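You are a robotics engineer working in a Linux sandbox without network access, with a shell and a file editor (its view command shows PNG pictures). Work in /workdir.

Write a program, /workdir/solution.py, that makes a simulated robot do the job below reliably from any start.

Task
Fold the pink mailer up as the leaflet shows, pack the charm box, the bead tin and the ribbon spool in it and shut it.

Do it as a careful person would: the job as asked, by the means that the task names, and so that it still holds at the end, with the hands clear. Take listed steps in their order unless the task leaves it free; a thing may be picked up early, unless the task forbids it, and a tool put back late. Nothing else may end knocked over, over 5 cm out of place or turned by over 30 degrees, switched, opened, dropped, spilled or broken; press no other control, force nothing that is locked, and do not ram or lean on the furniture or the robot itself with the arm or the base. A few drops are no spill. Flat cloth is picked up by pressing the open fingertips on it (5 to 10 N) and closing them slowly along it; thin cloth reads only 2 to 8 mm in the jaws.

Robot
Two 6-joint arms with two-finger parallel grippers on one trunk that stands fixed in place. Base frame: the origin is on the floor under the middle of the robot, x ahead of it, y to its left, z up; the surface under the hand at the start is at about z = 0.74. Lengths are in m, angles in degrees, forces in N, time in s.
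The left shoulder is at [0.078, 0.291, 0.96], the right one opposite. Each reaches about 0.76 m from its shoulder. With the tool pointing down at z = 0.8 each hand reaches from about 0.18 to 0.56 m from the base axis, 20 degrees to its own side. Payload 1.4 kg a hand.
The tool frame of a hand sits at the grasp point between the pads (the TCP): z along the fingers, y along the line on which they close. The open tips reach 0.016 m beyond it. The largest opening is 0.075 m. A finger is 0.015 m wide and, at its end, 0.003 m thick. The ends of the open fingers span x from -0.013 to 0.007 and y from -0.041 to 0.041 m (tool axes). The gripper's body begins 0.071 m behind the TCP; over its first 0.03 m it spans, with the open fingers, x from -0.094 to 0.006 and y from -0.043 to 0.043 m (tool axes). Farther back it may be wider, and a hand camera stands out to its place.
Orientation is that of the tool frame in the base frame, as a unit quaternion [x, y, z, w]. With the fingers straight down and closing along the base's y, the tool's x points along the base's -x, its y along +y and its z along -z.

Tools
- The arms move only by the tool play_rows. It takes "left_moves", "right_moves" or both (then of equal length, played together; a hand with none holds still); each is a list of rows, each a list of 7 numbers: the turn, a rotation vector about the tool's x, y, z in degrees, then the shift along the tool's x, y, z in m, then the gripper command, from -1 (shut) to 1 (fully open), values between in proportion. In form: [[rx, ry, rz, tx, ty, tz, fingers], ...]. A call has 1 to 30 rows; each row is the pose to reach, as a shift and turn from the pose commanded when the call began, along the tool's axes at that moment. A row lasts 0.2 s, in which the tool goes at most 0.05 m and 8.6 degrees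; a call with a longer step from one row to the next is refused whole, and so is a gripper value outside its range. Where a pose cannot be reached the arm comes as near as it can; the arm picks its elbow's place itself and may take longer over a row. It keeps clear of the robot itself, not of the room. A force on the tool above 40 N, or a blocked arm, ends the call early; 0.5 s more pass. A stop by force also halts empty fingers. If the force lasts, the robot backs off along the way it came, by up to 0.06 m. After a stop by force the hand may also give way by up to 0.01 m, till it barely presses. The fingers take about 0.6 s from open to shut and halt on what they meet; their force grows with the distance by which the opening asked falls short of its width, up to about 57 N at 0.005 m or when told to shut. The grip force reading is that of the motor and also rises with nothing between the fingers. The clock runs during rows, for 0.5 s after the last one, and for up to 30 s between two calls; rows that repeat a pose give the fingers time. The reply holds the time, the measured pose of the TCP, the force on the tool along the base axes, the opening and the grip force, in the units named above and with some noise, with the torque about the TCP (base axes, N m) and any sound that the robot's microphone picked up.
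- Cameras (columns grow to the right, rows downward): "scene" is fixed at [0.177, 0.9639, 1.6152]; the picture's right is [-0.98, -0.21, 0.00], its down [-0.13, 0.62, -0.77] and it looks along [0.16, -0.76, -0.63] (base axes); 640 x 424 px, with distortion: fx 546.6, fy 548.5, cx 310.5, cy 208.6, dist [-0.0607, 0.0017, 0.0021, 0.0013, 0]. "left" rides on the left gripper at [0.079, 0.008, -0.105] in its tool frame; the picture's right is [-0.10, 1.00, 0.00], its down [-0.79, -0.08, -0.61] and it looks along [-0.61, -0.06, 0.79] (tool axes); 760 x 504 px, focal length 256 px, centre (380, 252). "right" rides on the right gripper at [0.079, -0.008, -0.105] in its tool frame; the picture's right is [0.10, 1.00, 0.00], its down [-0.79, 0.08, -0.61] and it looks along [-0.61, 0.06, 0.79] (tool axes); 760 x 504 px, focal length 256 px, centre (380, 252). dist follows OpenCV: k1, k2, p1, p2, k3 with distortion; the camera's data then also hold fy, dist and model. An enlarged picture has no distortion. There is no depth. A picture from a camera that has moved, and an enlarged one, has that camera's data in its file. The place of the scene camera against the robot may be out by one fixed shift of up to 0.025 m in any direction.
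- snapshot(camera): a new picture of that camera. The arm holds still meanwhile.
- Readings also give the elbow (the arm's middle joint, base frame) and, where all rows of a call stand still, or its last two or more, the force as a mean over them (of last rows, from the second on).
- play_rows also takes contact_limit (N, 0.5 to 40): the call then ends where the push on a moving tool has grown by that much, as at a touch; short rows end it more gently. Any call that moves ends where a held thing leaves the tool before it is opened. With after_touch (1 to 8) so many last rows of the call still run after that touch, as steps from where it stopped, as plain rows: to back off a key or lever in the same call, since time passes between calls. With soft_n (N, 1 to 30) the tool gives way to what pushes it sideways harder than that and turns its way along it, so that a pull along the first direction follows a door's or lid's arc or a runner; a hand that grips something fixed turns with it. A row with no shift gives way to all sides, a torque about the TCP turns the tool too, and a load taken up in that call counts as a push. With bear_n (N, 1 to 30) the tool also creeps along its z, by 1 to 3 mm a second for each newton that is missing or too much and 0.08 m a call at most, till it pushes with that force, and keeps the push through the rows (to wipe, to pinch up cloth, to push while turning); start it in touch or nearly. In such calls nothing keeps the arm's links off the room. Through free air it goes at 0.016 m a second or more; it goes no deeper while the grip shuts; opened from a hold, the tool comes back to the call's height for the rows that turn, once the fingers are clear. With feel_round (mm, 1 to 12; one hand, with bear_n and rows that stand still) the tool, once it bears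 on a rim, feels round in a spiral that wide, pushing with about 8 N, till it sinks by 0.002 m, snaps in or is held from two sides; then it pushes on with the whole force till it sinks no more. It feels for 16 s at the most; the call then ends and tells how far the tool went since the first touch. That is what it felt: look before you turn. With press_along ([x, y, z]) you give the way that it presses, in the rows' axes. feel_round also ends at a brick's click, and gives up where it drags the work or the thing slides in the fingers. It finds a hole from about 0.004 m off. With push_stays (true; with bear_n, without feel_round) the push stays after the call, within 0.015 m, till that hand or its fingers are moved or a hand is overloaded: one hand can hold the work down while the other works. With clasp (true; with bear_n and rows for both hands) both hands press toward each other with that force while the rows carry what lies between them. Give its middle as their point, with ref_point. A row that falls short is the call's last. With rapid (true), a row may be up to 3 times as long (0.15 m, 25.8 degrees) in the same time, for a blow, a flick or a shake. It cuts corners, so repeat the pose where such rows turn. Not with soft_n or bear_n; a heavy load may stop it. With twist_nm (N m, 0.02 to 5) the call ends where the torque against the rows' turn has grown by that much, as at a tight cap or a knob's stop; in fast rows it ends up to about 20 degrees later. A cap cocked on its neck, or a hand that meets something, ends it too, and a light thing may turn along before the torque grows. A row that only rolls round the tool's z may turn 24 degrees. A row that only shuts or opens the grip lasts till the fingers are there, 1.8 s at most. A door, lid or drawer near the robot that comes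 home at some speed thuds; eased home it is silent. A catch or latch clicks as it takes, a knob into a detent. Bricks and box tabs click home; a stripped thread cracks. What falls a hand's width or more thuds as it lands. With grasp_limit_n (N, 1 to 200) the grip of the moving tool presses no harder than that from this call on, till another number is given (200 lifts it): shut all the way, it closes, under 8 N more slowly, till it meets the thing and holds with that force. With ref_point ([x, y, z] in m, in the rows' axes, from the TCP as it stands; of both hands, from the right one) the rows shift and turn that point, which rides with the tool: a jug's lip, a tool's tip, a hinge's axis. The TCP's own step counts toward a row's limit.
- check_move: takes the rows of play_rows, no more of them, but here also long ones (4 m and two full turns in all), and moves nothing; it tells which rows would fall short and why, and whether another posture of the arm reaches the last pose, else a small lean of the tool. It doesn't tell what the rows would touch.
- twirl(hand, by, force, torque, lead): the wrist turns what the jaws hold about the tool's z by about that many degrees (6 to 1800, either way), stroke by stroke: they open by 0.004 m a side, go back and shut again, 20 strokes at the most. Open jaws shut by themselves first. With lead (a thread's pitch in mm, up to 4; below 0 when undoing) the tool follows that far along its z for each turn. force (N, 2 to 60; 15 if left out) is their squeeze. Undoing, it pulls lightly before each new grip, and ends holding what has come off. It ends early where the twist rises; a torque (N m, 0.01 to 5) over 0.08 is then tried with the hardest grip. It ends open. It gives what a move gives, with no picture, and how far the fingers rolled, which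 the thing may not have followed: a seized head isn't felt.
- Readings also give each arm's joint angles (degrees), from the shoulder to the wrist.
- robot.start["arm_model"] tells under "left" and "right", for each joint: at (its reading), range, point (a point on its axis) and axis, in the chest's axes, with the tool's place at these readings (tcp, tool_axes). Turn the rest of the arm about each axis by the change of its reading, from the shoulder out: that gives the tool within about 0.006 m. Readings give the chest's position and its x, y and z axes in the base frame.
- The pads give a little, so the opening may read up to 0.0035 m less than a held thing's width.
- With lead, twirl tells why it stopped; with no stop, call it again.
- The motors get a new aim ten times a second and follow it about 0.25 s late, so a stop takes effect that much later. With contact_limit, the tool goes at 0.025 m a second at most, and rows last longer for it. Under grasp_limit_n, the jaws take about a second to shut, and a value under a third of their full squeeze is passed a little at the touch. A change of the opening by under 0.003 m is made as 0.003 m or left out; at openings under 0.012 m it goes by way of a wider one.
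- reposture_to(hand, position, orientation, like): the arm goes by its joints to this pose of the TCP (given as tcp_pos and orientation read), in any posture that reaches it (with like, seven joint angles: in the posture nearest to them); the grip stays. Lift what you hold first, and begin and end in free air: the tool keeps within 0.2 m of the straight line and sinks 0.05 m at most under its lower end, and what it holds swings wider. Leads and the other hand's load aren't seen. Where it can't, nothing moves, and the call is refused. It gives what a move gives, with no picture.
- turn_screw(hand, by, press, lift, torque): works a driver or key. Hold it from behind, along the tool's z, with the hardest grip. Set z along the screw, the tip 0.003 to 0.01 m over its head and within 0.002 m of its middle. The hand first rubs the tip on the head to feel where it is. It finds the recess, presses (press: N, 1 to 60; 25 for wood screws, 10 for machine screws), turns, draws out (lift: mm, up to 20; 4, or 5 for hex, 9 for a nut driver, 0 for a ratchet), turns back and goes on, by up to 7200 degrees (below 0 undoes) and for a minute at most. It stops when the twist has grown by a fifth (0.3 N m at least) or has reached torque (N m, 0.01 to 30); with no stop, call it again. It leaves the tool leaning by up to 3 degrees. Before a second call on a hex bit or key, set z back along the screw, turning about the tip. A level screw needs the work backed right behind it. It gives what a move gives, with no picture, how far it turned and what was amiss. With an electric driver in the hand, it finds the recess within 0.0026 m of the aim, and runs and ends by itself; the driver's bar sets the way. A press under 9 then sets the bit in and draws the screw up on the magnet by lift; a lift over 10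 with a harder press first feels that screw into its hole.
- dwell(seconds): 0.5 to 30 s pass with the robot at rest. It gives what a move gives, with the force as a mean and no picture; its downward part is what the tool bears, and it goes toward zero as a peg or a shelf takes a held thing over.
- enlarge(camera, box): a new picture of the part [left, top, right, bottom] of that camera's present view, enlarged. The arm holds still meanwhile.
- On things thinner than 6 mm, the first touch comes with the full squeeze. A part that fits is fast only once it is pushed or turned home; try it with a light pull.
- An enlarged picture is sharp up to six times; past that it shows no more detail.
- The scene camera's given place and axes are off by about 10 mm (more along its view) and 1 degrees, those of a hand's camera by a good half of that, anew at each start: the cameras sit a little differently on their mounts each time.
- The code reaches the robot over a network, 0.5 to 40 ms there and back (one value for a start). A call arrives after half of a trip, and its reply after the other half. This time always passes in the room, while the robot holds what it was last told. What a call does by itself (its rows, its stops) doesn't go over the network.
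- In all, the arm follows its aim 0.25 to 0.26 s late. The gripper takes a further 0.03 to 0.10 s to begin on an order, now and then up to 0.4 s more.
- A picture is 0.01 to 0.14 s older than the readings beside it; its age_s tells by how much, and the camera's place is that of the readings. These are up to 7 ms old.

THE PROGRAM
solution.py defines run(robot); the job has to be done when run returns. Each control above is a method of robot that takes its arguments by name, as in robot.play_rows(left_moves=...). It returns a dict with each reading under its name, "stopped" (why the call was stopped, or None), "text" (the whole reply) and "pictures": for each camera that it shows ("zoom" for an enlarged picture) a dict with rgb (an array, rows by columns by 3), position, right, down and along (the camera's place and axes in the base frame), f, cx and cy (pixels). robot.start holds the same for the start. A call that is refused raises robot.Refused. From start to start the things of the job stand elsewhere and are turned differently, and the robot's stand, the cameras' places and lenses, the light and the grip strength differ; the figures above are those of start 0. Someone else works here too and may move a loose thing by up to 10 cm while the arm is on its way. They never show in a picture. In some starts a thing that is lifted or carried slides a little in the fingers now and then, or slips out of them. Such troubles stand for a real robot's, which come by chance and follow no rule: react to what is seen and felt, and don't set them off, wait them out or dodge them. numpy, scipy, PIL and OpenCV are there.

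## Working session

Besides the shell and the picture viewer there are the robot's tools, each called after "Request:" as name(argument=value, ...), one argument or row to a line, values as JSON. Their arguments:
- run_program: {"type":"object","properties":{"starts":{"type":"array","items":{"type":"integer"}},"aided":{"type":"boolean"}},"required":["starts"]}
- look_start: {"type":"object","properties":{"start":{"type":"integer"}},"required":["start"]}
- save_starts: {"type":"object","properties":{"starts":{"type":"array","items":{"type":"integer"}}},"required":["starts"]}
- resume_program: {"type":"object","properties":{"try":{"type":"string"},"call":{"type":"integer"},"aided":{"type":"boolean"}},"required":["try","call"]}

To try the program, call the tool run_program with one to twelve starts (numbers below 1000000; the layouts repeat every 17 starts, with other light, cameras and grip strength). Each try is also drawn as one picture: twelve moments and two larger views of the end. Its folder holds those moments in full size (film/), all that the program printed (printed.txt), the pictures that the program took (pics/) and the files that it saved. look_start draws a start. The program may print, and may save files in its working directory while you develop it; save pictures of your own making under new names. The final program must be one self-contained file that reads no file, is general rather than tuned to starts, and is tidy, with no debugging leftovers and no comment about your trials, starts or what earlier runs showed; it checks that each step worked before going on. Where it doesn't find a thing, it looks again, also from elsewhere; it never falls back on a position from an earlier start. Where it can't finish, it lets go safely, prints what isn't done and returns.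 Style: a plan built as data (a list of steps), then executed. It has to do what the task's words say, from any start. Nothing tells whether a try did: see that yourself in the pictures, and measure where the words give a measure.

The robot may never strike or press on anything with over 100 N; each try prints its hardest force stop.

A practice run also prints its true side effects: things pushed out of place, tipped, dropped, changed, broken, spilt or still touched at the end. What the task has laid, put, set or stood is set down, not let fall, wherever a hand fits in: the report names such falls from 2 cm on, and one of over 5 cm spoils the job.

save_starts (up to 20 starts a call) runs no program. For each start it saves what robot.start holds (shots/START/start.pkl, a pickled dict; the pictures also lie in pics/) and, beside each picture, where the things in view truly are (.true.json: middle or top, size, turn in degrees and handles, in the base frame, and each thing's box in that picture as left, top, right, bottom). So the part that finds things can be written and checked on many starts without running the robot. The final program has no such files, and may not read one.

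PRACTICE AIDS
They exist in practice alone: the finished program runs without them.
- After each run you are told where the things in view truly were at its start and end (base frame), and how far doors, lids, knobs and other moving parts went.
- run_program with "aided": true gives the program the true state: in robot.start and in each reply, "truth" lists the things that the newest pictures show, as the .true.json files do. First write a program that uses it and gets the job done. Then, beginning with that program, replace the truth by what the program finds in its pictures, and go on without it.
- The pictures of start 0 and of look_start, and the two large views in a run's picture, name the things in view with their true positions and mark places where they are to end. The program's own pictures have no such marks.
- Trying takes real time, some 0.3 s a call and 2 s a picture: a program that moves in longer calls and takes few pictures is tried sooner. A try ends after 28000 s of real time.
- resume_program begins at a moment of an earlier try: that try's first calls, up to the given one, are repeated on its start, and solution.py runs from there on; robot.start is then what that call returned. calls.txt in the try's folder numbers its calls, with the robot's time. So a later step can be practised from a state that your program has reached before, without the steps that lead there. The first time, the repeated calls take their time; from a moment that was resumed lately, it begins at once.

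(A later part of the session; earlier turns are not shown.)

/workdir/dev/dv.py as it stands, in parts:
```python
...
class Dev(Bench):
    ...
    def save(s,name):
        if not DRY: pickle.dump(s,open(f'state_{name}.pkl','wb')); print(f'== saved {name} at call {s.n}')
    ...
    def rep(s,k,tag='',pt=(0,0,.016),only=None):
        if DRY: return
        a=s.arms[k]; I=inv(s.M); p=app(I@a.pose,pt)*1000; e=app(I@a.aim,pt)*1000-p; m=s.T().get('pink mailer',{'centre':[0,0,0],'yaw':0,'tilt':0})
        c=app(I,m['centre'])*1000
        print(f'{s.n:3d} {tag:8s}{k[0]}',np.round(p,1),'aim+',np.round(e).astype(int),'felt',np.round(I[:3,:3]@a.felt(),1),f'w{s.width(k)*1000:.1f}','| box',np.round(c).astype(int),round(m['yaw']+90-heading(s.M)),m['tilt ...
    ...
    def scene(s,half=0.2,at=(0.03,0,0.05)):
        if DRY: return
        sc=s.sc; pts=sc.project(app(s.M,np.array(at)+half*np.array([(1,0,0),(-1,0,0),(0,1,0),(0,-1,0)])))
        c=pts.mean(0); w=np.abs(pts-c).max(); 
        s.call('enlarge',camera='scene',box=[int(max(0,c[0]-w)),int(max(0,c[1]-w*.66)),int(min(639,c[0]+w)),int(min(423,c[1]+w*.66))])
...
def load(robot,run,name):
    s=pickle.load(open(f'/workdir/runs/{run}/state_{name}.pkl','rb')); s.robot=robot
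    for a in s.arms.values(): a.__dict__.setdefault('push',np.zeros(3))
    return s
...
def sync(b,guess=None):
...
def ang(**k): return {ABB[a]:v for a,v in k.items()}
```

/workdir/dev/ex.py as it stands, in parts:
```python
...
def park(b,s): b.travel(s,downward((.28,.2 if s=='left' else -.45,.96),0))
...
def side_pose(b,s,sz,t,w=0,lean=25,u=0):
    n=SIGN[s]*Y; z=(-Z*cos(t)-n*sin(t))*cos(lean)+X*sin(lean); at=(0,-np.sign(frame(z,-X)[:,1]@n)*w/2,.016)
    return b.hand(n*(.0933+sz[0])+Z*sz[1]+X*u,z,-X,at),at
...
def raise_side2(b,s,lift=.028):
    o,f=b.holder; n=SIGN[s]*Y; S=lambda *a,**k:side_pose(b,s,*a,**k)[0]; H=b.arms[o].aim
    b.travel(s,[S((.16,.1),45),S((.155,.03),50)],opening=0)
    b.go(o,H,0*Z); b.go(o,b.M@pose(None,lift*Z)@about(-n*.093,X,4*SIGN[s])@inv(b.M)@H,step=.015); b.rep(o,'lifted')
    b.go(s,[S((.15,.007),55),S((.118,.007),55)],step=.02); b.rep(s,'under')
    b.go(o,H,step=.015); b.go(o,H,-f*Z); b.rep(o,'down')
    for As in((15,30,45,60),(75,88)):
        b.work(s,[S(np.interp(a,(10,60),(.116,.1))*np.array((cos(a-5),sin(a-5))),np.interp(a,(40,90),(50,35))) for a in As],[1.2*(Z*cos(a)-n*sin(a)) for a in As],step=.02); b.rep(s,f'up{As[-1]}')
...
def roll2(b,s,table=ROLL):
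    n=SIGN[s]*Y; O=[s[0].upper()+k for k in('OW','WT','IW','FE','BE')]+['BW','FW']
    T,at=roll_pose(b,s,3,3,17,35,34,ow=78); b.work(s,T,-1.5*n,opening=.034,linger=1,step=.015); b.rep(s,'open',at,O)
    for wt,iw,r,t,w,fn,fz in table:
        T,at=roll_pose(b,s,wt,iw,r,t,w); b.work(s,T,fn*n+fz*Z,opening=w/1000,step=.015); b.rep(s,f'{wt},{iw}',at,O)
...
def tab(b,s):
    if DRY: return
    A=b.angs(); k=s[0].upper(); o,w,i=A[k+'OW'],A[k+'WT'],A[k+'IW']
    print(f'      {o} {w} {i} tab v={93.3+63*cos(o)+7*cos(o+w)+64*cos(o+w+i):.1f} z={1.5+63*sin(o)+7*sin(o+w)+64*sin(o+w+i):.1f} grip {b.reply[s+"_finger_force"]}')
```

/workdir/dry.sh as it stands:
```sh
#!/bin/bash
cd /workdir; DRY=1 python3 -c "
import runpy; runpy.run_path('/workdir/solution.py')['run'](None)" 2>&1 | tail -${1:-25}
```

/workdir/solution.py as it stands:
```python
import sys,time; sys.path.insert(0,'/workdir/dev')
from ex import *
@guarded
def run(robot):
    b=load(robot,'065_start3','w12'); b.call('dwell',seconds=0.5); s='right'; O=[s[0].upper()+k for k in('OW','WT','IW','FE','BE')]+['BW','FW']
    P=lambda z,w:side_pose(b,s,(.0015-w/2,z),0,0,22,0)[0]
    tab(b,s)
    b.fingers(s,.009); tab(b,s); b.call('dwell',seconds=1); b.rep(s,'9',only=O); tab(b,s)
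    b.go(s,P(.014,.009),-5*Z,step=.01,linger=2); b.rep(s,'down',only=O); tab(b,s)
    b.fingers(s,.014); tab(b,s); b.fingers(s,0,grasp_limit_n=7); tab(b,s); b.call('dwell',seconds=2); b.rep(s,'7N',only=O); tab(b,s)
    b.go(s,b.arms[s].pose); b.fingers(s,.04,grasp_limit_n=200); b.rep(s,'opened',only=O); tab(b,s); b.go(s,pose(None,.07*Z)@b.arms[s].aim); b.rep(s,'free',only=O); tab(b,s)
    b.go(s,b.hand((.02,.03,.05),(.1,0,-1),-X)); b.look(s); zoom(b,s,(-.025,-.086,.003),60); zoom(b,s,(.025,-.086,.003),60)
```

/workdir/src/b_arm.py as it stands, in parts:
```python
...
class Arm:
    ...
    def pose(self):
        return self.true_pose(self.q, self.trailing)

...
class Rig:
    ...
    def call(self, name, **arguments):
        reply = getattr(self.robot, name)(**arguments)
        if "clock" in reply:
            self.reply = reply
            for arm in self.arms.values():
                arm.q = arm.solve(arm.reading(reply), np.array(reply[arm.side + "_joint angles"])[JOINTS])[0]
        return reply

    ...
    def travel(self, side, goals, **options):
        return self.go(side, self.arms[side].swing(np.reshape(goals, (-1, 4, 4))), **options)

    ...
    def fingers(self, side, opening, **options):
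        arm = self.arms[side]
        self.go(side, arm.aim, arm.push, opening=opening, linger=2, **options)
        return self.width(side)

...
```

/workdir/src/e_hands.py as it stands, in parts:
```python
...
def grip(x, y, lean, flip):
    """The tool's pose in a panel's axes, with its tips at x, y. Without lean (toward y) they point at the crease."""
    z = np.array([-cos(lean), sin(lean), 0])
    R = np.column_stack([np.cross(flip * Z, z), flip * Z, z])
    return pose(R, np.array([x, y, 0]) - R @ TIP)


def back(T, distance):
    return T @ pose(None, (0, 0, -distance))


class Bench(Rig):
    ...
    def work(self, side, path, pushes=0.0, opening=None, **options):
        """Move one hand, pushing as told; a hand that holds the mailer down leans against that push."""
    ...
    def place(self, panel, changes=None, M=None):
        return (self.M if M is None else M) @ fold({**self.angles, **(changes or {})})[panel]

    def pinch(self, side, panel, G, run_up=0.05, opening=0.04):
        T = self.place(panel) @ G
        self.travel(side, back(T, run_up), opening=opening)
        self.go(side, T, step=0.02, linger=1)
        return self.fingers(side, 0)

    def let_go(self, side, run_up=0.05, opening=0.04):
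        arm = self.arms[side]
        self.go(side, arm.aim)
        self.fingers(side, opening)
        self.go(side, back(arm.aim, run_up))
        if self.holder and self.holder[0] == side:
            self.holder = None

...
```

```bash
cd /workdir && cat src/c_vision.py src/d_blank.py
```

```text
# ---------------------------------------------------------------- pictures

class Picture:
    def __init__(self, data):
        self.rgb = np.asarray(data["rgb"])
        self.pose = pose(frame(data["along"], data["right"]), data["position"])
        self.focal = np.array([data["f"], data.get("fy", data["f"])])
        self.centre = np.array([data["cx"], data["cy"]])
        self.distortion = data.get("dist")
        smooth = cv2.GaussianBlur(self.rgb.astype(np.float32), (0, 0), 0.7)
        self.light = smooth.mean(2)
        self.colour = smooth / self.white(smooth)
        red, green, blue = np.moveaxis(self.colour, 2, 0)
        self.pinkness = red + blue - 2 * green

    def white(self, smooth):
        """The colour of the table top, which is the commonest pale thing."""
        pixels = smooth[::4, ::4].reshape(-1, 3) + 1
        pale = pixels[(np.abs(np.log(pixels[:, 0] / pixels[:, 1]) - 0.05) < 0.15) & (pixels[:, 1] > 90)]
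        if len(pale) < 200:
            return np.array([200.0, 190.0, 172.0], np.float32)
        return np.median(pale[pale[:, 1] >= np.median(pale[:, 1])], axis=0)

    def pink(self):
        red, green, blue = np.moveaxis(np.log(self.colour + 0.02), 2, 0)
        return (red - green > 0.17) & (red - green < 0.8) & (blue - green > 0.02) & (red > -1.2)

    def pale(self):
        red, green, blue = np.moveaxis(np.log(self.colour + 0.02), 2, 0)
        return (np.abs(red - green) < 0.12) & (np.abs(blue - green) < 0.2) & (green > -0.6)

    def project(self, points, camera=None):
        """Pixels of points; those behind the camera come out far off the picture."""
        local = app(inv(self.pose if camera is None else camera), points)
        x, y = np.moveaxis(local[..., :2] / np.maximum(local[..., 2:], 1e-4), -1, 0)
        if self.distortion is not None:
            k1, k2, p1, p2, k3 = self.distortion
            r = np.minimum(x * x + y * y, 1.0)
            scale = 1 + r * (k1 + r * (k2 + r * k3))
            x, y = x * scale + 2 * p1 * x * y + p2 * (r + 2 * x * x), y * scale + 2 * p2 * x * y + p1 * (r + 2 * y * y)
        return self.centre + self.focal * np.stack([x, y], -1)

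    def from_above(self, image, T, xs, ys):
        """The image spread over the grid xs, ys of the plane z = 0 of the pose T; zero outside the view."""
        grid = np.stack([*np.meshgrid(xs, ys), np.zeros((len(ys), len(xs)))], -1)
        pixels = np.clip(self.project(app(T, grid)), -50, 5000).astype(np.float32)
        return cv2.remap(image.astype(np.float32), pixels, None, cv2.INTER_LINEAR)


def find_fingertips(pictures):
    """Directions to both fingertips in the camera's axes, from enlarged pictures with different backgrounds."""
    light = np.max([p.light / np.percentile(p.light, 70) for p in pictures], axis=0)
    dark = light < (np.percentile(light, 5) + np.percentile(light, 50)) / 2
    count, labels, stats, _ = cv2.connectedComponentsWithStats(dark.astype(np.uint8))
    fingers = sorted(range(1, count), key=lambda i: -stats[i, cv2.CC_STAT_AREA])[:2]
    if len(fingers) < 2 or min(stats[fingers, cv2.CC_STAT_AREA]) < 1500:
        raise Trouble("a hand's camera does not show its fingertips")
    focal, centre, tips = pictures[0].focal, pictures[0].centre, []
    for finger in fingers:
        rows, columns = np.nonzero(labels == finger)
        tip = np.array([columns[rows < rows.min() + 0.006 * focal[0]].mean(), rows.min()])
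        tips.append((tip - centre) / focal)
    return np.array(sorted(tips, key=lambda tip: tip[0]))


def edge_marks(corners, spacing=0.004):
    """Points along the sides of a closed outline, and the direction of the side at each."""
    points, directions = [], []
    for a, b in zip(corners, np.roll(corners, -1, axis=0)):
        length = np.linalg.norm(b - a)
        if length >= 0.005:
            count = max(1, int((length - 0.003) / spacing))
            along = 0.0015 + (np.arange(count) + 0.5) / count * (length - 0.003)
            points += [a + (b - a) * t / length for t in along]
            directions += [(b - a) / length] * count
    return np.array(points), np.array(directions)


def find_edges(picture, camera, points, directions, outward, reach):
    """Search across each edge point for the end of the pink: which were found, where, and the edge's normal."""
    pixels = picture.project(points, camera)
    tangent = picture.project(points + 1e-4 * directions, camera) - pixels
    normal = tangent[:, ::-1] * (-1, 1) / (np.linalg.norm(tangent, axis=1, keepdims=True) + 1e-12)
    normal *= np.sign(((picture.project(points + 1e-4 * outward, camera) - pixels) * normal).sum(1, keepdims=True))
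    offsets = np.arange(-reach - 3, reach + 3.1, 0.5)
    where = np.moveaxis(pixels[:, None] + normal[:, None] * offsets[:, None], -1, 0)[::-1]
    pinkness = map_coordinates(picture.pinkness, where, order=1, cval=np.nan)
    green = map_coordinates(picture.colour[..., 1], where, order=1)
    drop = np.nan_to_num(pinkness[:, :-6] - pinkness[:, 6:], nan=-1.0)
    index, best = np.arange(len(points)), drop[:, 3:-3].argmax(1) + 3
    before, peak, after = (drop[index, best + k] for k in (-1, 0, 1))
    fine = np.clip(0.5 * (before - after) / np.minimum(before - 2 * peak + after, -1e-6), -1, 1)
    found = (peak > 0.1) & (green[index, np.minimum(best + 14, len(offsets) - 1)] > 0.45)
    return found, pixels + normal * (offsets[best + 3] + 0.5 * fine)[:, None], normal


# ---------------------------------------------------------------- the flat blank

HALF_OUTLINE = np.array([
    (-110, 0), (-111.5, 5.4), (-115.3, 9.3), (-120.8, 10.8), (-120.8, 90), (-118.7, 90), (-116.8, 118.5), (-103, 143.4),
    (-65.4, 143.4), (-61.4, 139), (-59.8, 139), (-59.8, 156.3), (-55.9, 156.3), (-52.8, 222.3), (52.8, 222.3),
    (55.9, 156.3), (59.8, 156.3), (59.8, 139), (61.4, 139), (65.4, 143.4), (103, 143.4), (116.8, 118.5), (118.7, 90),
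    (120.8, 90), (122.5, 82), (127.2, 96.8), (137.6, 110.4), (153.2, 123.5), (171.4, 134.7), (209.4, 134.7),
    (227.6, 82.3), (234.8, 82.3), (234.8, 76.8), (272.2, 76.6), (280.8, 73.3), (288.3, 65.6), (291, 56.8), (291, 0)]) / 1000
OUTLINE = np.vstack([HALF_OUTLINE, (HALF_OUTLINE * (1, -1))[-2:0:-1]])


def guess_blank(pictures):
    """The pose of the flat blank that best matches the pink in the pictures, and how well it does (up to 1)."""
    cell = 0.006
    xs, ys = np.arange(-0.2, 1.1, cell), np.arange(-0.9, 0.7, cell)
    votes = sum(p.from_above(p.pink() * 1.0 - p.pale(), on_table(0, 0, 0), xs, ys) for p in pictures)
    votes = np.clip(votes, -1, 1)
    half, best = 58, (-1, None)
    for yaw in range(-180, 180, 3):
        shape = np.zeros((2 * half + 1, 2 * half + 1), np.float32)
        cv2.fillPoly(shape, [np.round(OUTLINE @ rot(Z, yaw)[:2, :2].T / cell + half).astype(np.int32)], 1)
        pattern = 2 * shape - cv2.dilate(shape, np.ones((11, 11)))
        _, score, _, (i, j) = cv2.minMaxLoc(cv2.matchTemplate(votes, pattern, cv2.TM_CCORR) / np.abs(pattern).sum())
        if score > best[0]:
            best = score, on_table(xs[i + half], ys[j + half], yaw)
    return best[1], best[0]


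def fit_flat(picture, mailer):
    """The camera's pose in the axes of the flat blank, from its outline; None if that is not seen well."""
    points, directions = edge_marks(np.c_[OUTLINE, np.full(len(OUTLINE), CARD)])
    outward, camera = np.cross(Z, directions), inv(mailer) @ picture.pose
    for reach in (45, 45, 35, 25, 18, 12, 6, 4, 3):
        found, edges, normals = find_edges(picture, camera, points, directions, outward, reach)

        def misses(v):
            across = ((picture.project(points[found], camera @ nudge(v)) - edges[found]) * normals[found]).sum(1)
            return np.r_[across, v * (0.5, 0.5, 0.5, 0.03, 0.03, 0.03)]

        fit = least_squares(misses, np.zeros(6), loss="cauchy", f_scale=reach / 5, x_scale=(1, 1, 1, 4, 4, 4), max_nfev=25)
        camera = camera @ nudge(fit.x)
    return camera if (np.abs(fit.fun[:-6]) < 0.7).sum() > 140 else None


# ---------------------------------------------------------------- calibration

TIP_BOX = [260, 150, 500, 290]
TIP_OPENING = 0.06
TIP_MARKS = np.array([(0.004, side * (TIP_OPENING / 2 + 0.0015), 0.016) for side in (-1, 1)])
PARKED = {"left": downward((0.28, 0.33, 0.97)), "right": downward((0.28, -0.40, 0.97))}


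def viewing_poses(arm, mailer, count):
    """Varied poses low over the blank from which the hand's camera sees it, in an order that is short to travel."""
    draw, poses = np.random.default_rng(0).uniform, []
    for _ in range(4000):
        T = downward(app(mailer, draw((-0.12, -0.2, 0.07), (0.15, 0.2, 0.15))), *draw((-90, -15, -40), (90, 35, 40)))
        camera, sight = app(T, (0.079, 0, -0.105)), T[:3, :3] @ (-0.4, 0, 0.9)
        seen = camera + sight * (TABLE - camera[2]) / sight[2]
        clear = min(camera[0], app(T, (-0.044, 0, -0.2))[0]) > 0.21
        if clear and np.linalg.norm(seen - app(mailer, (0.04, 0, 0))) < 0.13 and arm.room(T) > 10:
            poses.append(T)
        if len(poses) == count:
            break
    ordered = [arm.aim]
    while poses:
        ordered.append(poses.pop(np.argmin([np.dot(apart(ordered[-1], T), (1, 0.004)) for T in poses])))
    return ordered[1:]


def calibrate(rig, side, mailer, count=14):
    """Fit the arm and its camera to views of the flat blank. Returns the blank's pose, as fitted along with them."""
    arm, views, close_ups = rig.arms[side], [], []
    for i, T in enumerate(viewing_poses(arm, mailer, count)):
        rig.go(side, T, opening=TIP_OPENING, linger=2)
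        camera = fit_flat(rig.look(side), mailer)
        if camera is not None:
            views.append((arm.q, arm.trailing, arm.weight(arm.q), camera))
        if i % 4 == 1:
            close_ups.append(rig.look(side, TIP_BOX))
    if len(views) < count / 2:
        raise Trouble(f"the {side} camera does not see the blank well")
    tips = find_fingertips(close_ups)
    marks = TIP_MARKS + np.outer((-0.5, 0.5), Y) * (rig.width(side) - TIP_OPENING)

    def blank(v):
        return mailer @ nudge((0, 0, v[-3], v[-2], v[-1], 0))

    def misses(v):
        arm.calibrate(v[:-3] * SPREAD)
        rows = []
        for q, trailing, weight, camera in views:
            error = inv(arm.true_pose(q, trailing, weight)) @ blank(v) @ camera @ inv(arm.mount)
            rows += [error[:3, 3] / 0.0007, np.degrees(rotvec(error[:3, :3])) / 0.12]
        local = app(inv(arm.mount), marks)
        rows.append((local[:, :2] / local[:, 2:] - tips).ravel() / 0.001)
        return np.concatenate(rows + [v[:-3], v[-3:] * ((0.1, 0.01, 0.01) if side == "right" else (10, 5, 5))])

    fit = least_squares(misses, np.r_[arm.values / SPREAD, 0, 0, 0], method="lm", max_nfev=300)
    fit = least_squares(misses, fit.x, loss="soft_l1", f_scale=1.5, max_nfev=8)
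    arm.calibrate(fit.x[:-3] * SPREAD)
    rig.debug = views, fit
    return blank(fit.x)
```

```bash
cd /workdir && cat dev/plan.py; for r in 039 045 051 063 064 065; do echo "#### $r"; cat runs/${r}_start3/solution.py | tail -n +4; done
```

```text
import sys; sys.path.insert(0,'/workdir/dev')
from dv import *
def hand_cloud(w=0.0,side='right'):
    P=[]
    zs=[16,12,8,2,-4,-10,-18,-26,-34,-42,-52,-60,-68]
    for z in zs:
        x0=np.interp(-z,[-16,8,42,52,68],[-7,-27,-62,-96,-96]); t=np.interp(-z,[-16,8,42,52,68],[3.3,7,24,27,29])
        for x in np.linspace(x0,7,max(2,int((7-x0)/12)+2)):
            for s in(1,-1):
                P.append((x,s*(t+w*500),z,0))
                if w>0.01 or x in(x0,7): P.append((x,s*w*500,z,0))
    for x in np.linspace(-85,-4,6):
        for y in np.linspace(-33,33,5):
            if x in(-85,-4) or abs(y)==33: P.append((x,y,-80,11))
    P+=[(-44,0,z,30) for z in(-110,-135,-160,-180)]+[(-84,0,-100,16)]+[(x,0,-123,7) for x in range(-10,70,12)]+[(84,8*SIGN[side],-118,20)]
    P=np.array(P,float)/1000
    return P[:,:3],P[:,3]
def ik(side,T):
    """vectorised; returns room (deg), q-ish, extra spheres"""
    R=T[:,:3,:3]; W=T[:,:3,3]+R@np.array([-.044,0,-.167]); b=np.array([.06,.3*SIGN[side],.96])
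    d=W-b; r=np.hypot(d[:,0],d[:,1]); e=np.c_[d[:,:2]/r[:,None],0*r]; n=np.cross(Z,e); z=R[:,:,2]
    zr=(z*e).sum(1); zn=(z*n).sum(1); pitch=np.degrees(np.arctan2(-z[:,2],zr)); j5=np.degrees(np.arcsin(np.clip(zn,-1,1)))
    d4=e*cos(pitch)[:,None]-Z*sin(pitch)[:,None]; a5=-e*sin(pitch)[:,None]-Z*cos(pitch)[:,None]
    j6=np.degrees(np.arctan2((np.cross(a5,R[:,:,0])*z).sum(1),(a5*R[:,:,0]).sum(1)))
    pr=r-.02-.0737*cos(pitch); pz=d[:,2]+.0737*sin(pitch); D=np.hypot(pr,pz); L1,L2=.264,.2522
    c=(D*D-L1*L1-L2*L2)/(2*L1*L2); bend=np.degrees(np.arccos(np.clip(c,-1,1)))
    up=np.degrees(np.arctan2(pz,pr)+np.arctan2(L2*sin(bend),L1+L2*cos(bend))); j2=90-up; j3=bend+13.7; j4=pitch-j2-(j3-90)
    room=np.min([88-abs(j4),75-abs(j5),118-abs(j6),j3-35,175-j3,118-j2],axis=0); room[c>1]=-30
    J4=W-.0737*d4; El=b+e*(.02+L1*cos(up))[:,None]+Z*(L1*sin(up))[:,None]
    ex=np.stack([W-a5*.04,W-a5*.062,J4,J4*.8+El*.2,J4*.6+El*.4,J4*.4+El*.6,J4*.2+El*.8,El],1)
    return room,np.c_[j2,j3,j4,j5,j6],ex
EXR=np.array([.03,.03,.042,.035,.035,.035,.035,.045])
def panel_dist(P,poses,names=None):
    out={}
    for n,T in poses.items():
        if names is not None and n not in names: continue
        L=(P-T[:3,3].astype(np.float32))@T[:3,:3].astype(np.float32); C=PANELS[n].corners[:,:2]; E=np.roll(C,-1,0)-C
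        N=np.c_[E[:,1],-E[:,0]]/np.linalg.norm(E,axis=1)[:,None]
        d2=(L[...,:2]@N.T.astype(np.float32)-(N*C).sum(1).astype(np.float32)).max(-1)
        out[n]=np.hypot(np.maximum(d2,0),L[...,2])-CARD/2
    return out
def body(side,T,w,M):
    """points (box frame) and radii of hands at box-frame poses T"""
    P,r=hand_cloud(w,side); room,q,ex=ik(side,M@T)
    pts=np.concatenate([np.einsum('nij,pj->npi',T[:,:3,:3],P)+T[:,None,:3,3],app(inv(M),ex)],1)
    far=np.r_[np.minimum(np.linalg.norm(P-(0,w/2,.016),axis=1),np.linalg.norm(P-(0,-w/2,.016),axis=1)),np.full(len(EXR),.2)]
    return pts.astype(np.float32),np.r_[r,EXR],far,room,q
def gaps(side,T,w,M,angles,other=None,skip=(),near=0.012):
    """clearances (m) per obstacle, as dict of (N,P) arrays"""
    pts,r,far,room,q=body(side,T,w,M)
    g={n:d-r for n,d in panel_dist(pts,fold(angles)).items() if n not in skip}
    g['table']=pts[...,2]-r
    Wd=app(M,pts); g['plate']=np.hypot(np.maximum(Wd[...,0]-.175,0),np.maximum(np.maximum(.775-Wd[...,2],Wd[...,2]-.86),0))-r
    if other is not None:
        from scipy.spatial import cKDTree
        op,orr,_,_,_=body(other[0],other[1][None],other[2],M); op=op[0]
        sm=orr==0; d=cKDTree(op[sm]).query(pts,distance_upper_bound=.1)[0]
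        big=(np.linalg.norm(pts[:,:,None]-op[~sm],axis=-1)-orr[~sm]).min(-1)
        g['other']=np.minimum(d,big)-r-.018
    return g,far,room,q
def show(tag,side,T,w,Ms,angles,other=None,skip=()):
    res={};rooms=[]
    for M in Ms:
        g,far,room,q=gaps(side,T[None],w,M,angles,other,skip); rooms.append(room[0])
        for n,d in g.items():
            d=np.where(far>0.02,d[0],1); i=d.argmin()
            if d[i]<res.get(n,(1,))[0]: res[n]=(d[i],far[i])
    inv_={v:k for k,v in ABB.items()}
    low=' '.join(f'{inv_.get(n,n)}:{d*1000:.0f}@{f*1000:.0f}' for n,(d,f) in sorted(res.items(),key=lambda x:x[1]) if d<0.016)
    print(f'{tag:9s}z{np.round(T[:3,2],2)} x{np.round(T[:3,0],2)} room',np.round(rooms).astype(int),'q',np.round(q[0]).astype(int),low)
def grid(step=12):
    Rs=[]
    for t in np.arange(0,97,step):
        for a in np.arange(0,360,360/max(1,round(360*sin(min(t,90))/step))):
            z=np.array([sin(t)*cos(a),sin(t)*sin(a),-cos(t)]); R0=rot(np.cross(-Z,z)+1e-9,t)@frame(-Z,-X)
            Rs+=[R0@rot(Z,s) for s in np.arange(0,360,15)]
    return np.array(Rs)
GRID=grid()
def at_tip(R,p,at=(0,0,.016)):
    T=np.tile(np.eye(4),(len(R),1,1)); T[:,:3,:3]=R; T[:,:3,3]=p-R@np.array(at); return T
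def cost(side,T,w,Ms,angles_list,other=None,skip=(),want=.016,slope=.3):
    c=np.zeros(len(T))
    for M in Ms: c+=np.maximum(14-ik(side,M@T)[0],0)**2*1.0
    ok=np.nonzero(c<300)[0]; c[c>=300]=1e5
    for i in range(0,len(ok),300):
        j=ok[i:i+300]; worst=np.zeros(len(j))
        for k,A in enumerate(angles_list):
            g,far,_,_=gaps(side,T[j],w,Ms[0],A,other if k==0 else None,skip)
            need=np.minimum(want,slope*far-.003)
            for n,d in g.items():
                v=np.maximum(need-d,0)*1000; worst=np.maximum(worst,v.max(1)**2+0.15*(v**2).sum(1))
        c[j]+=worst
    return c
def sweep(side,frames,Ms,w=0.0,other=None,smooth=0.01,extra=None,**kw):
    """frames: list of (tag, tip, angles, skip). DP over orientations."""
    C=[]
    for tag,p,A,skip in frames:
        c=cost(side,at_tip(GRID,p),w,Ms,A if isinstance(A,list) else [A],other,skip,**kw)
        if extra: c=c+extra(tag,GRID)
        C.append(c)
    keep=[np.argsort(c)[:500] for c in C]; tot=C[0][keep[0]]; back=[]
    for k in range(1,len(C)):
        tr=np.einsum('aij,bij->ab',GRID[keep[k]],GRID[keep[k-1]]); d=np.degrees(np.arccos(np.clip((tr-1)/2,-1,1)))
        m=tot[None]+smooth*d**2; back.append(m.argmin(1)); tot=m.min(1)+C[k][keep[k]]
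    i=tot.argmin(); idx=[i]
    for bk in back[::-1]: i=bk[i]; idx.append(i)
    Rs=[GRID[keep[k][i]] for k,i in enumerate(idx[::-1])]; out=[]
    for (tag,p,A,skip),R in zip(frames,Rs):
        T=at_tip(R[None],p)[0]; out.append(T); show(tag,side,T,w,Ms,A[-1] if isinstance(A,list) else A,other,skip)
    return out
def on(panel,A,x,y,off=0.0065):
    return app(fold(A)[ABB[panel]],(x,y,-off))
def TT(p,z,x,at=(0,0,.016)): return tool(np.eye(4),p,z,x,at)
MS=[on_table(.37,-.15,0),on_table(.38,-.24,0)]
if __name__=='__main__':
    st=pickle.load(open('/workdir/shots/3/start.pkl','rb')); U=np.random.default_rng(0).uniform
    for s in SIDES:
        a=Arm(st,s)
        for _ in range(3):
            T=downward(U((.3,-.1,.78),(.45,.1,.9)),*U(-40,40,3)); br=np.degrees(np.arctan2(*(T[:2,3]-a.points[0,:2])[::-1]))
            print(s,a.solve(T,np.array([br*a.axes[0,2],30,100,50,90,0]))[0].round()[1:],ik(s,T[None])[1][0].round())
    print(len(GRID),len(hand_cloud()[0]))
def cmd(side,T,f,M):
    """box-frame commanded pose for a box-frame pose and push"""
    global _B
    if '_B' not in globals(): _B=load(None,'035_start3','rheld')
    a=_B.arms[side]; W=M@T; br=np.degrees(np.arctan2(*(W[:2,3]-a.points[0,:2])[::-1]))
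    q,_=a.joints_for(W,np.array([br*a.axes[0,2],30,100,50,90,0])); g=a.give(q,M[:3,:3]@np.array(f,float))
    return inv(M)@a.true_pose(q+g)
def pair(tag,L,fl,wl,R,fr,wr,Ms):
    out=[]
    for M in Ms:
        g,far,_,_=gaps('left',cmd('left',L,fl,M)[None],wl,M,{},('right',cmd('right',R,fr,M),wr)); d=g['other'][0]; out.append(f'{d.min()*1000:.0f}@{far[d.argmin()]*1000:.0f}')
    print(tag,'hand-hand',out)
#### 039
def run(robot):
    b=load(robot,'037_start3','rheld'); b.call('dwell',seconds=0.5); M=sync(b); b.holder='right',22
    n=-X; w=.05; E=np.array([-.1208,.055,0]); l=18; W=lambda *a,**k:b.work('left',*a,**k)
    zt=lambda t:(-Z*cos(t)-n*sin(t))*cos(l)-Y*sin(l); at=(.0,np.sign(frame(zt(6),Y)[:,1]@n)*w/2,.016)
    H=lambda p,t=6:b.hand(p,zt(t),Y,at)
    arc=lambda a,r,v:np.array([.059-r*cos(a),v,r*sin(a)])
    for N,A,tt in ((7.5,58,0.3),):
        W([H(E+.015*n+.1*Z,15),H(E+.007*n+.006*Z)],linger=1,opening=w)
        W([H(E+.006*n)]*2,[0*Z,-2*Z],step=.01)
        W(H(E),-3*n-2*Z,step=.01)
        W(H(E),-N*n-4*Z); b.rep('left','edge',at)
        As=np.linspace(0,A,7)[1:]
        W([H(arc(a,.178,E[1]),6+tt*a) for a in As],[rot(Y,a)@(-N*n+2*min(a/16,1)*Z) for a in As],step=.025); b.rep('left',f'N{N}',at)
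        W([H(arc(A*.5,.179,E[1]),12),H(arc(A*.5,.2,E[1]),12)],[rot(Y,A*.5)@(-N*n*.4),0*Z],step=.015); b.rep('left','free',at)
        if b.angs()['BW']>6: break
    else: return
    b.save('pried')
    zl,xl=(.6,-.35,-.72),(-.28,1,0); S=lambda p:b.hand(p,zl,xl); v=.06
    W([S((-.128,v,.085)),S((-.118,v,.048))],opening=0,linger=1); W(S((-.09,v,.03)),step=.015); b.rep('left','under')
    b.unhold('right',.03); b.rep('left','rest')
    b.hold('right',(.025,-.03,.003),(.05,.15,-1),(-.4,-.9,0),24); b.rep('right','floor'); b.rep('left','floor'); b.scene()
    for a in (60,90,120,150,170,178):
        P=fold({'front wall':a})['front wall']
        W(S(app(P,(.043,-v,-.0055))),4.5*P[:3,2],step=.012); b.rep('left',f'fw{a}')
    W(S(app(P,(.043,-v,-.0055))),9*P[:3,2],linger=2); b.rep('left',f'press'); b.scene(); b.save('fwflat')
    for a in (150,120,90,70):
        P=fold({'front wall':a})['front wall']
        W(S(app(P,(.043,-v,-.0065)))); b.rep('left',f'fw{a}')
    b.save('fwdone')
#### 045
def run(robot):
    b=load(robot,'039_start3','pried'); b.call('dwell',seconds=0.5); b.angles={}
    W=lambda *a,**k:b.work('left',*a,**k)
    b.go('right',b.hand((.105,-.015,.003),(-.25,.28,-.93),(-.1,-1,0)),-22*Z,step=.015); b.rep('right','pivot')
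    zl,xl=np.array((.6,-.35,-.72)),(-.28,1,0); S=lambda p,k=0:b.hand(p,zl+k*(np.array((.86,-.4,-.31))-zl),xl); v=.06
    W([S((-.13,.12,.09)),S((-.135,.125,.025))],opening=0,linger=1); W([S((-.105,.11,.016)),S((-.098,v,.016))],step=.015); b.rep('left','under')
    def tip(a):
        P=fold(ang(TIP=a,BW=a))['front wall']; k=np.clip((a-16)/30,0,1)
        return S(app(P,(.043,-v,-.024+.019*k)),k),P[:3,2]
    As=np.arange(16,104,2.); T,D=zip(*map(tip,As))
    b.follow('left',T,D,1,most=5,stride=.03,trace=lambda i,f:b.rep('left',f'{As[i]:.0f} {f:.1f}'))
    b.call('dwell',seconds=2); b.rep('left','top')
    W([T[i] for i in (-1,-10,-20,-30)]); W([pose(None,b.vec((-.03,.04,0)))@T[-30],pose(None,b.vec((-.05,.12,.12)))@T[-30]]); b.rep('left','back')
    b.unhold('right',.16); sync(b,ang(TIP=40,BW=40)); b.rep('right','free'); b.go('left',downward((.27,.17,.97))); b.save('tipped'); b.scene()
    G=grip(.033,-.055,-28,-1); M0=b.M; M1=on_table(.39,-.12,-65); t=b.angles['tipped']
    T=b.place('front wall')@G; b.travel('right',[downward((.36,-.2,.97),-30),pose(None,.02*Z)@back(T,.06)])
    b.pinch('right','front wall',G); b.rep('right','pinch')
    st=[(between(M0,M1,k),ang(TIP=t*(1-k),FW=(t+20)*k)) for k in(.25,.5,.75,1)]
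    b.go('right',[b.place('front wall',A,M)@G for M,A in st],np.outer((0,1,2,3),-Z),step=.02); b.M=M1; b.angles['tipped']=0; b.rep('right','down')
    F=lambda a:b.place('front wall',ang(FW=a))@G
    b.go('right',[F(80),F(100)],-4*Z); b.rep('right','100')
    b.go('right',[F(120),F(140)],-7*Z); b.rep('right','140')
    b.go('right',F(148),-9*Z); b.rep('right','148'); b.call('dwell',seconds=10); b.rep('right','held'); b.scene()
    b.go('right',[F(125),F(105),F(86)],-2*Z); b.let_go('right',.07); b.rep('right','free'); sync(b,ang(FW=85)); b.save('fw')
    G2=grip(.08,-.065,33,1); T=b.place('lid')@G2
    b.travel('right',[downward((.36,-.2,.97),-30),back(T,.07)],opening=.04)
    GH=grip(.032,-.06,0,-1); b.pinch('left','front wall',GH,.06); b.go('left',b.place('front wall',ang(FW=80))@GH,-10*Z); b.holder='left',10; sync(b); b.rep('left','hold')
    b.pinch('right','lid',G2,.07); b.rep('right','lid'); b.save('lidpinch')
    L=lambda a:b.place('lid',ang(BW=a,LID=min(0,100-a)))@G2
    for a,f in((55,(-3,0,-1)),(70,(-3,0,-2)),(85,(-3,0,-3)),(100,(-3,0,-5)),(115,(-3,0,-8)),(130,(-2,0,-10)),(146,(-1,0,-14))):
        b.work('right',L(a),f); b.rep('right',f'{a}')
    b.call('dwell',seconds=10); b.rep('right','held'); b.scene()
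    b.work('right',[b.place('lid',ang(BW=a,LID=l))@G2 for a,l in((120,-30),(100,-22),(86,-18))]); b.rep('right','back')
    b.angles.update(ang(BW=86,LID=-18)); b.let_go('right',.08); b.rep('right','free'); b.scene(); b.save('bw')
#### 051
    o=OTHER[s]; park(b,s); b.let_go(o,.07); park(b,o); sync(b); holder(b,s); sync(b); b.rep(s,'hold')
@guarded
def run(robot):
    b=load(robot,'048_start3','rhold'); b.call('dwell',seconds=0.5); sync(b)
    carry(b,[on_table(.358,-.195,0)]); swap(b,'left'); b.save('lhold')
    ear(b,'RBE'); ear(b,'RFE'); swap(b,'right'); b.save('rhold')
    ear(b,'LBE'); ear(b,'LFE'); b.save('ears'); raise_back(b,'left'); b.save('backup')
    raise_side(b,'left'); b.save('raised'); sync(b)
    roll_side(b,'left'); b.save('rolled')
#### 063
def run(robot):
    b=load(robot,'051_start3','backup'); b.call('dwell',seconds=0.5); sync(b); s='right'
    b.go(s,b.place('front wall',ang(FW=91))@b.G,-8*Z); b.rep(s,'fw91')
    lid_holder(b); b.let_go(s,.07); b.holder='left',8; park(b,s); sync(b); b.rep(s,'free'); b.save('lidheld')
    raise_side2(b,s); sync(b); b.save('raised')
    roll2(b,s); b.save('rolled'); b.call('dwell',seconds=1); b.rep(s,'dwell')
    b.go(s,b.arms[s].aim); b.fingers(s,.045); b.rep(s,'opened'); b.go(s,pose(None,.06*Z)@b.arms[s].aim); b.rep(s,'free'); b.look(s)
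#### 064
def run(robot):
    b=load(robot,'063_start3','lidheld'); b.call('dwell',seconds=0.5); sync(b); s='right'
    raise_side2(b,s); sync(b); b.save('raised')
    roll2(b,s); b.save('rolled'); b.call('dwell',seconds=1); b.rep(s,'dwell')
    b.go(s,b.arms[s].aim); b.fingers(s,.045); b.rep(s,'opened'); b.go(s,pose(None,.06*Z)@b.arms[s].aim); b.rep(s,'free'); b.look(s)
#### 065
def run(robot):
    b=load(robot,'064_start3','rolled'); b.call('dwell',seconds=0.5); sync(b); s='right'; O=[s[0].upper()+k for k in('OW','WT','IW','FE','BE')]+['BW','FW']
    tab(b,s); b.look(s); zoom(b,s,(-.025,-.075,.005),70)
    P=lambda z,w:side_pose(b,s,(.0015-w/2,z),0,0,22,0)[0]
    b.go(s,b.arms[s].pose); b.fingers(s,.034); b.work(s,P(.016,.034),step=.01); b.rep(s,'low',only=O); tab(b,s)
    for w in (.028,.024,.02,.016,.012):
        b.work(s,P(.016+(.028-w)*.2,w),opening=w,linger=3); b.rep(s,f'{w}',only=O); tab(b,s)
    b.save('w12')
    b.fingers(s,0); b.rep(s,'shut',only=O); tab(b,s)
    b.fingers(s,.04); b.rep(s,'opened',only=O); tab(b,s); b.go(s,pose(None,.07*Z)@b.arms[s].aim); b.rep(s,'free',only=O); tab(b,s)
    b.go(s,b.hand((.02,-.05,.07),(.1,0,-1),-X)); b.look(s); zoom(b,s,(-.025,-.086,.003),60); zoom(b,s,(.025,-.086,.003),60)
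```

```bash
cd /workdir && cat runs/064_start3/log.txt | cut -c1-200; cat runs/065_start3/log.txt | cut -c1-200; cat runs/066_start3/log.txt | cut -c1-200
```

```text
432 lifted  l [71.4 78.5 137.1] aim+ [2 0 7] felt [-0.1 0.4 1] w2.2 | box [4 6 16] 2 8 BW=83 LBE=101 LFE=101 LID=-19 RFE=98
434 under   r [-1.4 -214 5.6] aim+ [1 3 1] felt [0.6 1.2 -0.8] w0.0 | box [6 7 16] 2 9 BW=83 LBE=101 LFE=101 LID=-20 RBE=97 RFE=98
438 down    l [77.2 73 113.9] aim+ [-4 -3 1] felt [0.4 -1.5 -7.9] w2.2 | box [9 7 2] 1 0 BW=91 LBE=101 LFE=101 LID=-18 RBE=97 RFE=98 RIW=3 ROW=5 RWT=3
440 up60    r [1.7 -152.7 82.8] aim+ [-2 2 -1] felt [0 1.8 -0.6] w0.0 | box [9 7 2] 1 0 BW=91 LBE=101 LFE=101 LID=-18 RBE=97 RFE=98 RIW=6 ROW=51 RWT=7
442 up88    r [-0.2 -105.6 99.8] aim+ [0 0 -1] felt [-0.2 1.6 -1.1] w0.0 | box [9 7 1] 1 0 BW=91 FW=87 LBE=101 LFE=101 LID=-19 RBE=97 RFE=98 RIW=5 ROW=81 RWT=6
== saved raised at call 442
444 open    r [-3.8 -105.2 88.3] aim+ [4 -5 -2] felt [0.2 0.5 0.1] w33.9 | box [6 5 1] 1 0 BW=91 RBE=97 RFE=98 RIW=3 ROW=83 RWT=4
446 12,8    r [-7.1 -83.6 86.8] aim+ [7 -4 -1] felt [1 4.6 -3.1] w33.9 | box [6 5 1] 1 0 BW=91 FW=87 RBE=97 RFE=98 RIW=11 ROW=91 RWT=17
448 36,12   r [-7.3 -76 80.4] aim+ [7 -4 0] felt [0.6 3.8 -4.6] w33.9 | box [6 5 1] 1 0 BW=91 FW=87 RBE=97 RFE=98 RIW=11 ROW=91 RWT=38
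450 62,15   r [-7.5 -70.8 68.6] aim+ [7 -4 4] felt [-0.5 1.5 -6.4] w34.2 | box [6 5 1] 1 0 BW=91 FW=87 RBE=97 RFE=98 RIW=11 ROW=91 RWT=70
452 85,20   r [-7.5 -73 58.3] aim+ [7 0 5] felt [0.4 0.8 -10.7] w34.4 | box [6 5 1] 1 0 BW=91 FW=88 RBE=97 RFE=100 RIW=12 ROW=89 RWT=94
454 90,40   r [-7.9 -71.4 56.4] aim+ [8 -2 -1] felt [2.5 1.6 -17.4] w28.6 | box [6 5 1] 1 0 BW=91 FW=88 RBE=97 RFE=102 RIW=16 ROW=91 RWT=93
456 90,60   r [-8.5 -74.9 44.4] aim+ [8 0 3] felt [0.7 -0.2 -8.9] w22.1 | box [6 5 1] 1 0 BW=91 FW=89 RBE=94 RFE=92 RIW=47 ROW=89 RWT=98
458 90,76   r [-8.6 -79.5 39.6] aim+ [8 0 2] felt [0.8 -0.2 -8.1] w16.5 | box [6 5 1] 1 0 BW=91 FW=88 RBE=90 RFE=90 RIW=64 ROW=89 RWT=97
460 90,88   r [-8.4 -82 38.9] aim+ [8 -2 -4] felt [3.5 -0.4 -14.5] w16.0 | box [6 5 1] 1 0 BW=91 FW=88 RBE=90 RFE=90 RIW=65 ROW=89 RWT=97
== saved rolled at call 460
461 dwell   r [-1.9 -87.7 41.2] aim+ [8 -2 -4] felt [3.5 -0.4 -14.5] w16.0 | box [6 5 1] 1 0 BW=91 FW=88 LBE=101 LFE=101 LID=-19 RBE=90 RFE=90 RIW=65 ROW=89 RWT=97
465 opened  r [3.6 -87.1 37.4] aim+ [2 -2 0] felt [0.6 -0.7 -1] w44.8 | box [6 5 1] 1 0 BW=91 FW=88 LBE=101 LFE=101 LID=-19 RBE=90 RFE=90 RIW=55 ROW=88 RWT=88
467 free    r [4.6 -89.5 98] aim+ [1 0 -1] felt [0.6 -0.1 -1.2] w44.8 | box [6 5 2] 1 0 BW=91 FW=88 LBE=101 LFE=101 LID=-19 RBE=89 RFE=90 RIW=36 ROW=50 RWT=56
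      89.1 96.6 65.0 tab v=66.2 z=3.4 grip 30.6
469 low     r [1.2 -78.8 17] aim+ [-1 1 -1] felt [0.2 -0 -1.2] w33.9 | box [6 5 1] 1 0 BW=91 FW=88 RBE=90 RFE=90 RIW=56 ROW=89 RWT=97
      88.9 97.3 56.5 tab v=58.2 z=6.9 grip 0.1
471 0.028   r [1.3 -81.2 16.8] aim+ [-2 0 -1] felt [-0.2 0.2 -0.1] w27.4 | box [6 5 1] 1 0 BW=91 FW=88 RBE=90 RFE=90 RIW=61 ROW=90 RWT=98
      90.1 98.2 61.4 tab v=64.1 z=3.5 grip 2.7
473 0.024   r [1.4 -82.1 17.1] aim+ [-2 -1 0] felt [-0.2 -0.1 -0.3] w25.2 | box [6 5 1] 1 0 BW=91 FW=88 RBE=90 RFE=90 RIW=67 ROW=89 RWT=95
      89.4 94.9 66.8 tab v=66.2 z=3.4 grip 9.5
475 0.02    r [1.2 -83 17.4] aim+ [-1 -2 0] felt [-0.3 -0.4 -0.2] w22.1 | box [6 5 2] 1 0 BW=91 FW=88 RBE=90 RFE=90 RIW=79 ROW=90 RWT=86
      89.5 86.1 78.9 tab v=69.8 z=3.4 grip 13.9
477 0.016   r [1.2 -85.4 18.3] aim+ [-1 -1 0] felt [-0.2 -0.3 -0.4] w17.1 | box [6 5 2] 1 0 BW=91 FW=88 RBE=90 RFE=90 RIW=95 ROW=90 RWT=76
      89.5 75.7 94.8 tab v=76.0 z=3.3 grip 10.6
479 0.012   r [0.8 -88.5 19.1] aim+ [-1 0 0] felt [-0.3 -0 0.2] w12.3 | box [6 5 2] 1 0 BW=91 FW=88 RBE=90 RFE=90 RIW=106 ROW=90 RWT=70
      89.8 69.6 106.2 tab v=82.1 z=3.2 grip 6.3
== saved w12 at call 479
481 shut    r [0.3 -89.3 19.1] aim+ [-1 0 0] felt [-0.3 0.2 0.3] w8.4 | box [5 5 2] 1 0 BW=91 FW=86 RBE=90 RFE=90 RIW=111 ROW=90 RWT=69
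      90.0 69.1 110.9 tab v=86.8 z=3.0 grip 52.0
483 opened  r [-0.2 -87.9 19.8] aim+ [0 -1 -1] felt [0 -0.1 -0.8] w40.6 | box [6 5 1] 1 0 BW=91 FW=86 RBE=90 RFE=90 RIW=89 ROW=88 RWT=71
      88.5 71.2 88.8 tab v=64.9 z=7.4 grip 0.1
485 free    r [-2.9 -87.7 89.2] aim+ [2 -1 0] felt [0.3 -0.2 -0.7] w40.3 | box [6 5 1] 1 0 FW=86 RBE=89 RFE=90 RIW=59 ROW=51 RWT=57
      51.2 56.6 58.6 tab v=68.4 z=72.3 grip 0.0
      89.8 69.6 106.2 tab v=82.1 z=3.2 grip 6.3
      90.0 69.2 109.8 tab v=85.6 z=3.0 grip 6.3
483 9       r [0.5 -89.8 19.2] aim+ [-1 1 0] felt [-0.2 0.3 -0.2] w9.2 | box [5 5 2] 1 0 BW=91 FW=87 RFE=90 RIW=109 ROW=90 RWT=71
      90.0 70.9 109.2 tab v=86.8 z=2.8 grip 3.4
    ! 485 heard: click, click
485 down    r [0.3 -90.6 15.8] aim+ [0 0 -2] felt [0.3 0.3 -6.4] w9.5 | box [5 5 1] 1 0 BW=91 FW=88 RFE=90 RIW=100 ROW=90 RWT=80
      89.7 80.3 100.0 tab v=86.7 z=1.7 grip 4.2
      89.6 80.4 98.9 tab v=85.6 z=1.7 grip 0.0
      89.7 81.0 99.4 tab v=86.8 z=1.6 grip 20.8
490 7N      r [-16.1 -90.7 5] aim+ [15 0 9] felt [-0.4 -0.2 1.1] w9.0 | box [5 5 1] 1 0 BW=91 FW=88 RFE=90 RIW=99 ROW=90 RWT=81
      89.7 81.0 99.4 tab v=86.8 z=1.6 grip 21.1
494 opened  r [-16.6 -99.9 5.2] aim+ [0 9 0] felt [-0 2 -0.1] w39.8 | box [5 5 1] 1 0 BW=91 FW=88 RFE=90 RIW=98 ROW=90 RWT=81
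      89.6 81.0 98.2 tab v=85.5 z=1.7 grip 0.0
496 free    r [-18.2 -93.7 74.3] aim+ [2 3 1] felt [-0.2 0.6 0.5] w39.8 | box [5 5 1] 1 0 BW=91 FW=88 RFE=90 RIW=98 ROW=90 RWT=81
      89.6 81.0 98.2 tab v=85.5 z=1.7 grip 0.1
    ! 498 the right forearm leant on something, up to 7 N
```

```bash
cd /workdir && cat >> dev/ex.py <<'EOF'
ROLL=((12,8,15,35,34,-5,-2),(36,12,14,35,34,-5,-5.5),(62,15,13,32,34,-3.5,-9),(85,20,13,28,34,-1,-11),(90,33,22,20,34,0,-7),(90,50,32,10,34,0,-4))
def latch(b,s):
    O=[s[0].upper()+k for k in('OW','WT','IW','FE','BE')]+['BW','FW']
    P=lambda z,w:side_pose(b,s,(.0015-w/2,z),0,0,22,0)[0]
    b.work(s,P(.016,.034),step=.01); b.rep(s,'low',only=O); tab(b,s)
    for w in (.028,.023,.018,.013,.009):
        b.work(s,P(.016+(.028-w)*.2,w),opening=w,linger=2); tab(b,s)
    b.call('dwell',seconds=1); b.work(s,P(.014,.009),-5*Z,step=.01,linger=2); b.rep(s,'down',only=O); tab(b,s)
def leave(b,s):
    b.go(s,b.arms[s].pose); b.fingers(s,.04); b.go(s,pose(None,.08*Z)@b.arms[s].aim); b.rep(s,'free'); tab(b,s)
def holder2(b,s,force=8,FW=90):
    G=grip(.032,-SIGN[s]*.045,SIGN[s]*18,SIGN[s]); T=b.place('front wall')@G
    b.travel(s,pose(None,.03*Z)@back(T,.07),opening=.04); b.pinch(s,'front wall',G,.05); b.G=G
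    b.go(s,b.place('front wall',ang(FW=FW))@G,-force*Z); b.holder=s,force; b.angles['front wall']=FW
EOF
cat > solution.py <<'EOF'
import sys,time; sys.path.insert(0,'/workdir/dev')
from ex import *
@guarded
def run(robot):
    b=load(robot,'065_start3','w12'); b.call('dwell',seconds=0.5); s='right'
    P=lambda z,w:side_pose(b,s,(.0015-w/2,z),0,0,22,0)[0]
    b.fingers(s,.009); b.call('dwell',seconds=1); b.go(s,P(.014,.009),-5*Z,step=.01,linger=2); leave(b,s); sync(b)
    holder2(b,s); b.rep(s,'hold'); b.let_go('left',.1); b.holder='right',8; park(b,'left'); sync(b); b.rep(s,'parked'); b.save('right_done')
    s='left'
    raise_side2(b,s); sync(b); b.save('raised')
    roll2(b,s,ROLL); b.save('rolled'); latch(b,s); leave(b,s); sync(b); b.save('left_done'); park(b,s); b.scene()
EOF
./dry.sh
```

```text
   dry 541 line [11] hands:-3@97r3
   dry 543 line [11] hands:3@98r0
   dry 545 line [11] hands:6@98r0
   dry 560 line [11] hands:6@81r0
```

Request:
resume_program(
  try="065_start3",
  call=479,
  aided=true,
)

```text
start 3: the program ran to its end; ended at 536 s after 84 calls; force stops 0; side effects: order box front is still touched; picture: runs/067_start3/film.png
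truly, at the start (base frame, m): pink mailer middle [0.344, -0.135, 0.741], turned -83.0 degrees; charm box middle [0.335, 0.172, 0.752], turned -99.0 degrees; pink mailer inside top [0.348, -0.134, 0.743], turned -83.0 degrees; bead tin middle [0.422, 0.152, 0.752], turned -113.0 degrees; ribbon spool middle [0.51, 0.132, 0.752], turned -88.0 degrees; pink mailer front wall middle [0.255, -0.146, 0.741], turned to 0.0 degrees (shut 90.0, open 0.0); order tray middle [0.422, 0.152, 0.744], turned -103.0 degrees; pink mailer left outer wall middle [0.329, -0.01, 0.741], turned to -0.0 degrees (shut 90.0, open 0.0); pink mailer left front ear middle [0.242, -0.03, 0.741], turned to -0.0 degrees (shut 90.0, open 0.0); pink mailer back wall middle [0.434, -0.123, 0.741], turned to -0.0 degrees (shut 90.0, open 0.0); pink mailer left inner wall middle [0.321, 0.058, 0.741], turned to 0.0 degrees (shut 90.0, open 0.0); pink mailer right outer wall middle [0.36, -0.259, 0.741], turned to -0.0 degrees (shut 90.0, open 0.0); pink mailer right front ear middle [0.27, -0.261, 0.741], turned to -0.0 degrees (shut 90.0, open 0.0); pink mailer left wall top middle [0.325, 0.024, 0.741], turned to 0.0 degrees (shut 90.0, open 0.0); pink mailer left back ear middle [0.419, -0.008, 0.741], turned to 0.0 degrees (shut 90.0, open 0.0); pink mailer right back ear middle [0.447, -0.239, 0.741], turned to 0.0 degrees (shut 90.0, open 0.0)
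truly, at the end (base frame, m): pink mailer middle [0.367, -0.191, 0.742], turned -90.0 degrees; charm box middle [0.335, 0.172, 0.752], turned -99.0 degrees; pink mailer inside top [0.371, -0.191, 0.743], turned -90.0 degrees; bead tin middle [0.422, 0.152, 0.752], turned -113.0 degrees; ribbon spool middle [0.51, 0.132, 0.752], turned -88.0 degrees; pink mailer right front ear middle [0.334, -0.28, 0.771], turned to 89.5 degrees (shut 90.0, open 0.0); pink mailer front wall middle [0.309, -0.19, 0.773], turned to 90.7 degrees (shut 90.0, open 0.0); pink mailer right inner wall middle [0.366, -0.277, 0.775], turned to 98.9 degrees (shut 90.0, open 0.0); pink mailer right wall top middle [0.366, -0.281, 0.805], turned to 80.4 degrees (shut 90.0, open 0.0); pink mailer right outer wall middle [0.366, -0.284, 0.773], turned to 89.6 degrees (shut 90.0, open 0.0); pink mailer back wall middle [0.426, -0.191, 0.773], turned to 91.1 degrees (shut 90.0, open 0.0); pink mailer left front ear middle [0.336, -0.1, 0.771], turned to 90.0 degrees (shut 90.0, open 0.0); pink mailer lid middle [0.442, -0.191, 0.859], turned to -18.8 degrees (shut 90.0, open 0.0); pink mailer right lid wing middle [0.442, -0.297, 0.86], turned to 0.1 degrees (shut 90.0, open 0.0); pink mailer left inner wall middle [0.368, -0.09, 0.807], turned to 54.1 degrees (shut 90.0, open 0.0); pink mailer left back ear middle [0.4, -0.101, 0.771], turned to 89.8 degrees (shut 90.0, open 0.0)
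truly, parts that move: pink mailer front wall turns from 90 (shut) to 0 (open) degrees: 0 at the start, 0 to 90.9 on the way, 90.7 at the end; pink mailer left outer wall turns from 90 (shut) to 0 (open) degrees: -0 at the start, -0 to 90.7 on the way, 51.6 at the end; pink mailer left front ear turns from 90 (shut) to 0 (open) degrees: -0 at the start, -0 to 101 on the way, 90 at the end; pink mailer back wall turns from 90 (shut) to 0 (open) degrees: -0 at the start, -0 to 91.2 on the way, 91.1 at the end; pink mailer left inner wall turns from 90 (shut) to 0 (open) degrees: 0 at the start, 0 to 97.6 on the way, 54.1 at the end; pink mailer right outer wall turns from 90 (shut) to 0 (open) degrees: -0 at the start, -0 to 90 on the way, 89.6 at the end; pink mailer right front ear turns from 90 (shut) to 0 (open) degrees: -0 at the start, -0 to 90.1 on the way, 89.5 at the end; pink mailer left wall top turns from 90 (shut) to 0 (open) degrees: 0 at the start, 0 to 98.8 on the way, 55.7 at the end
```

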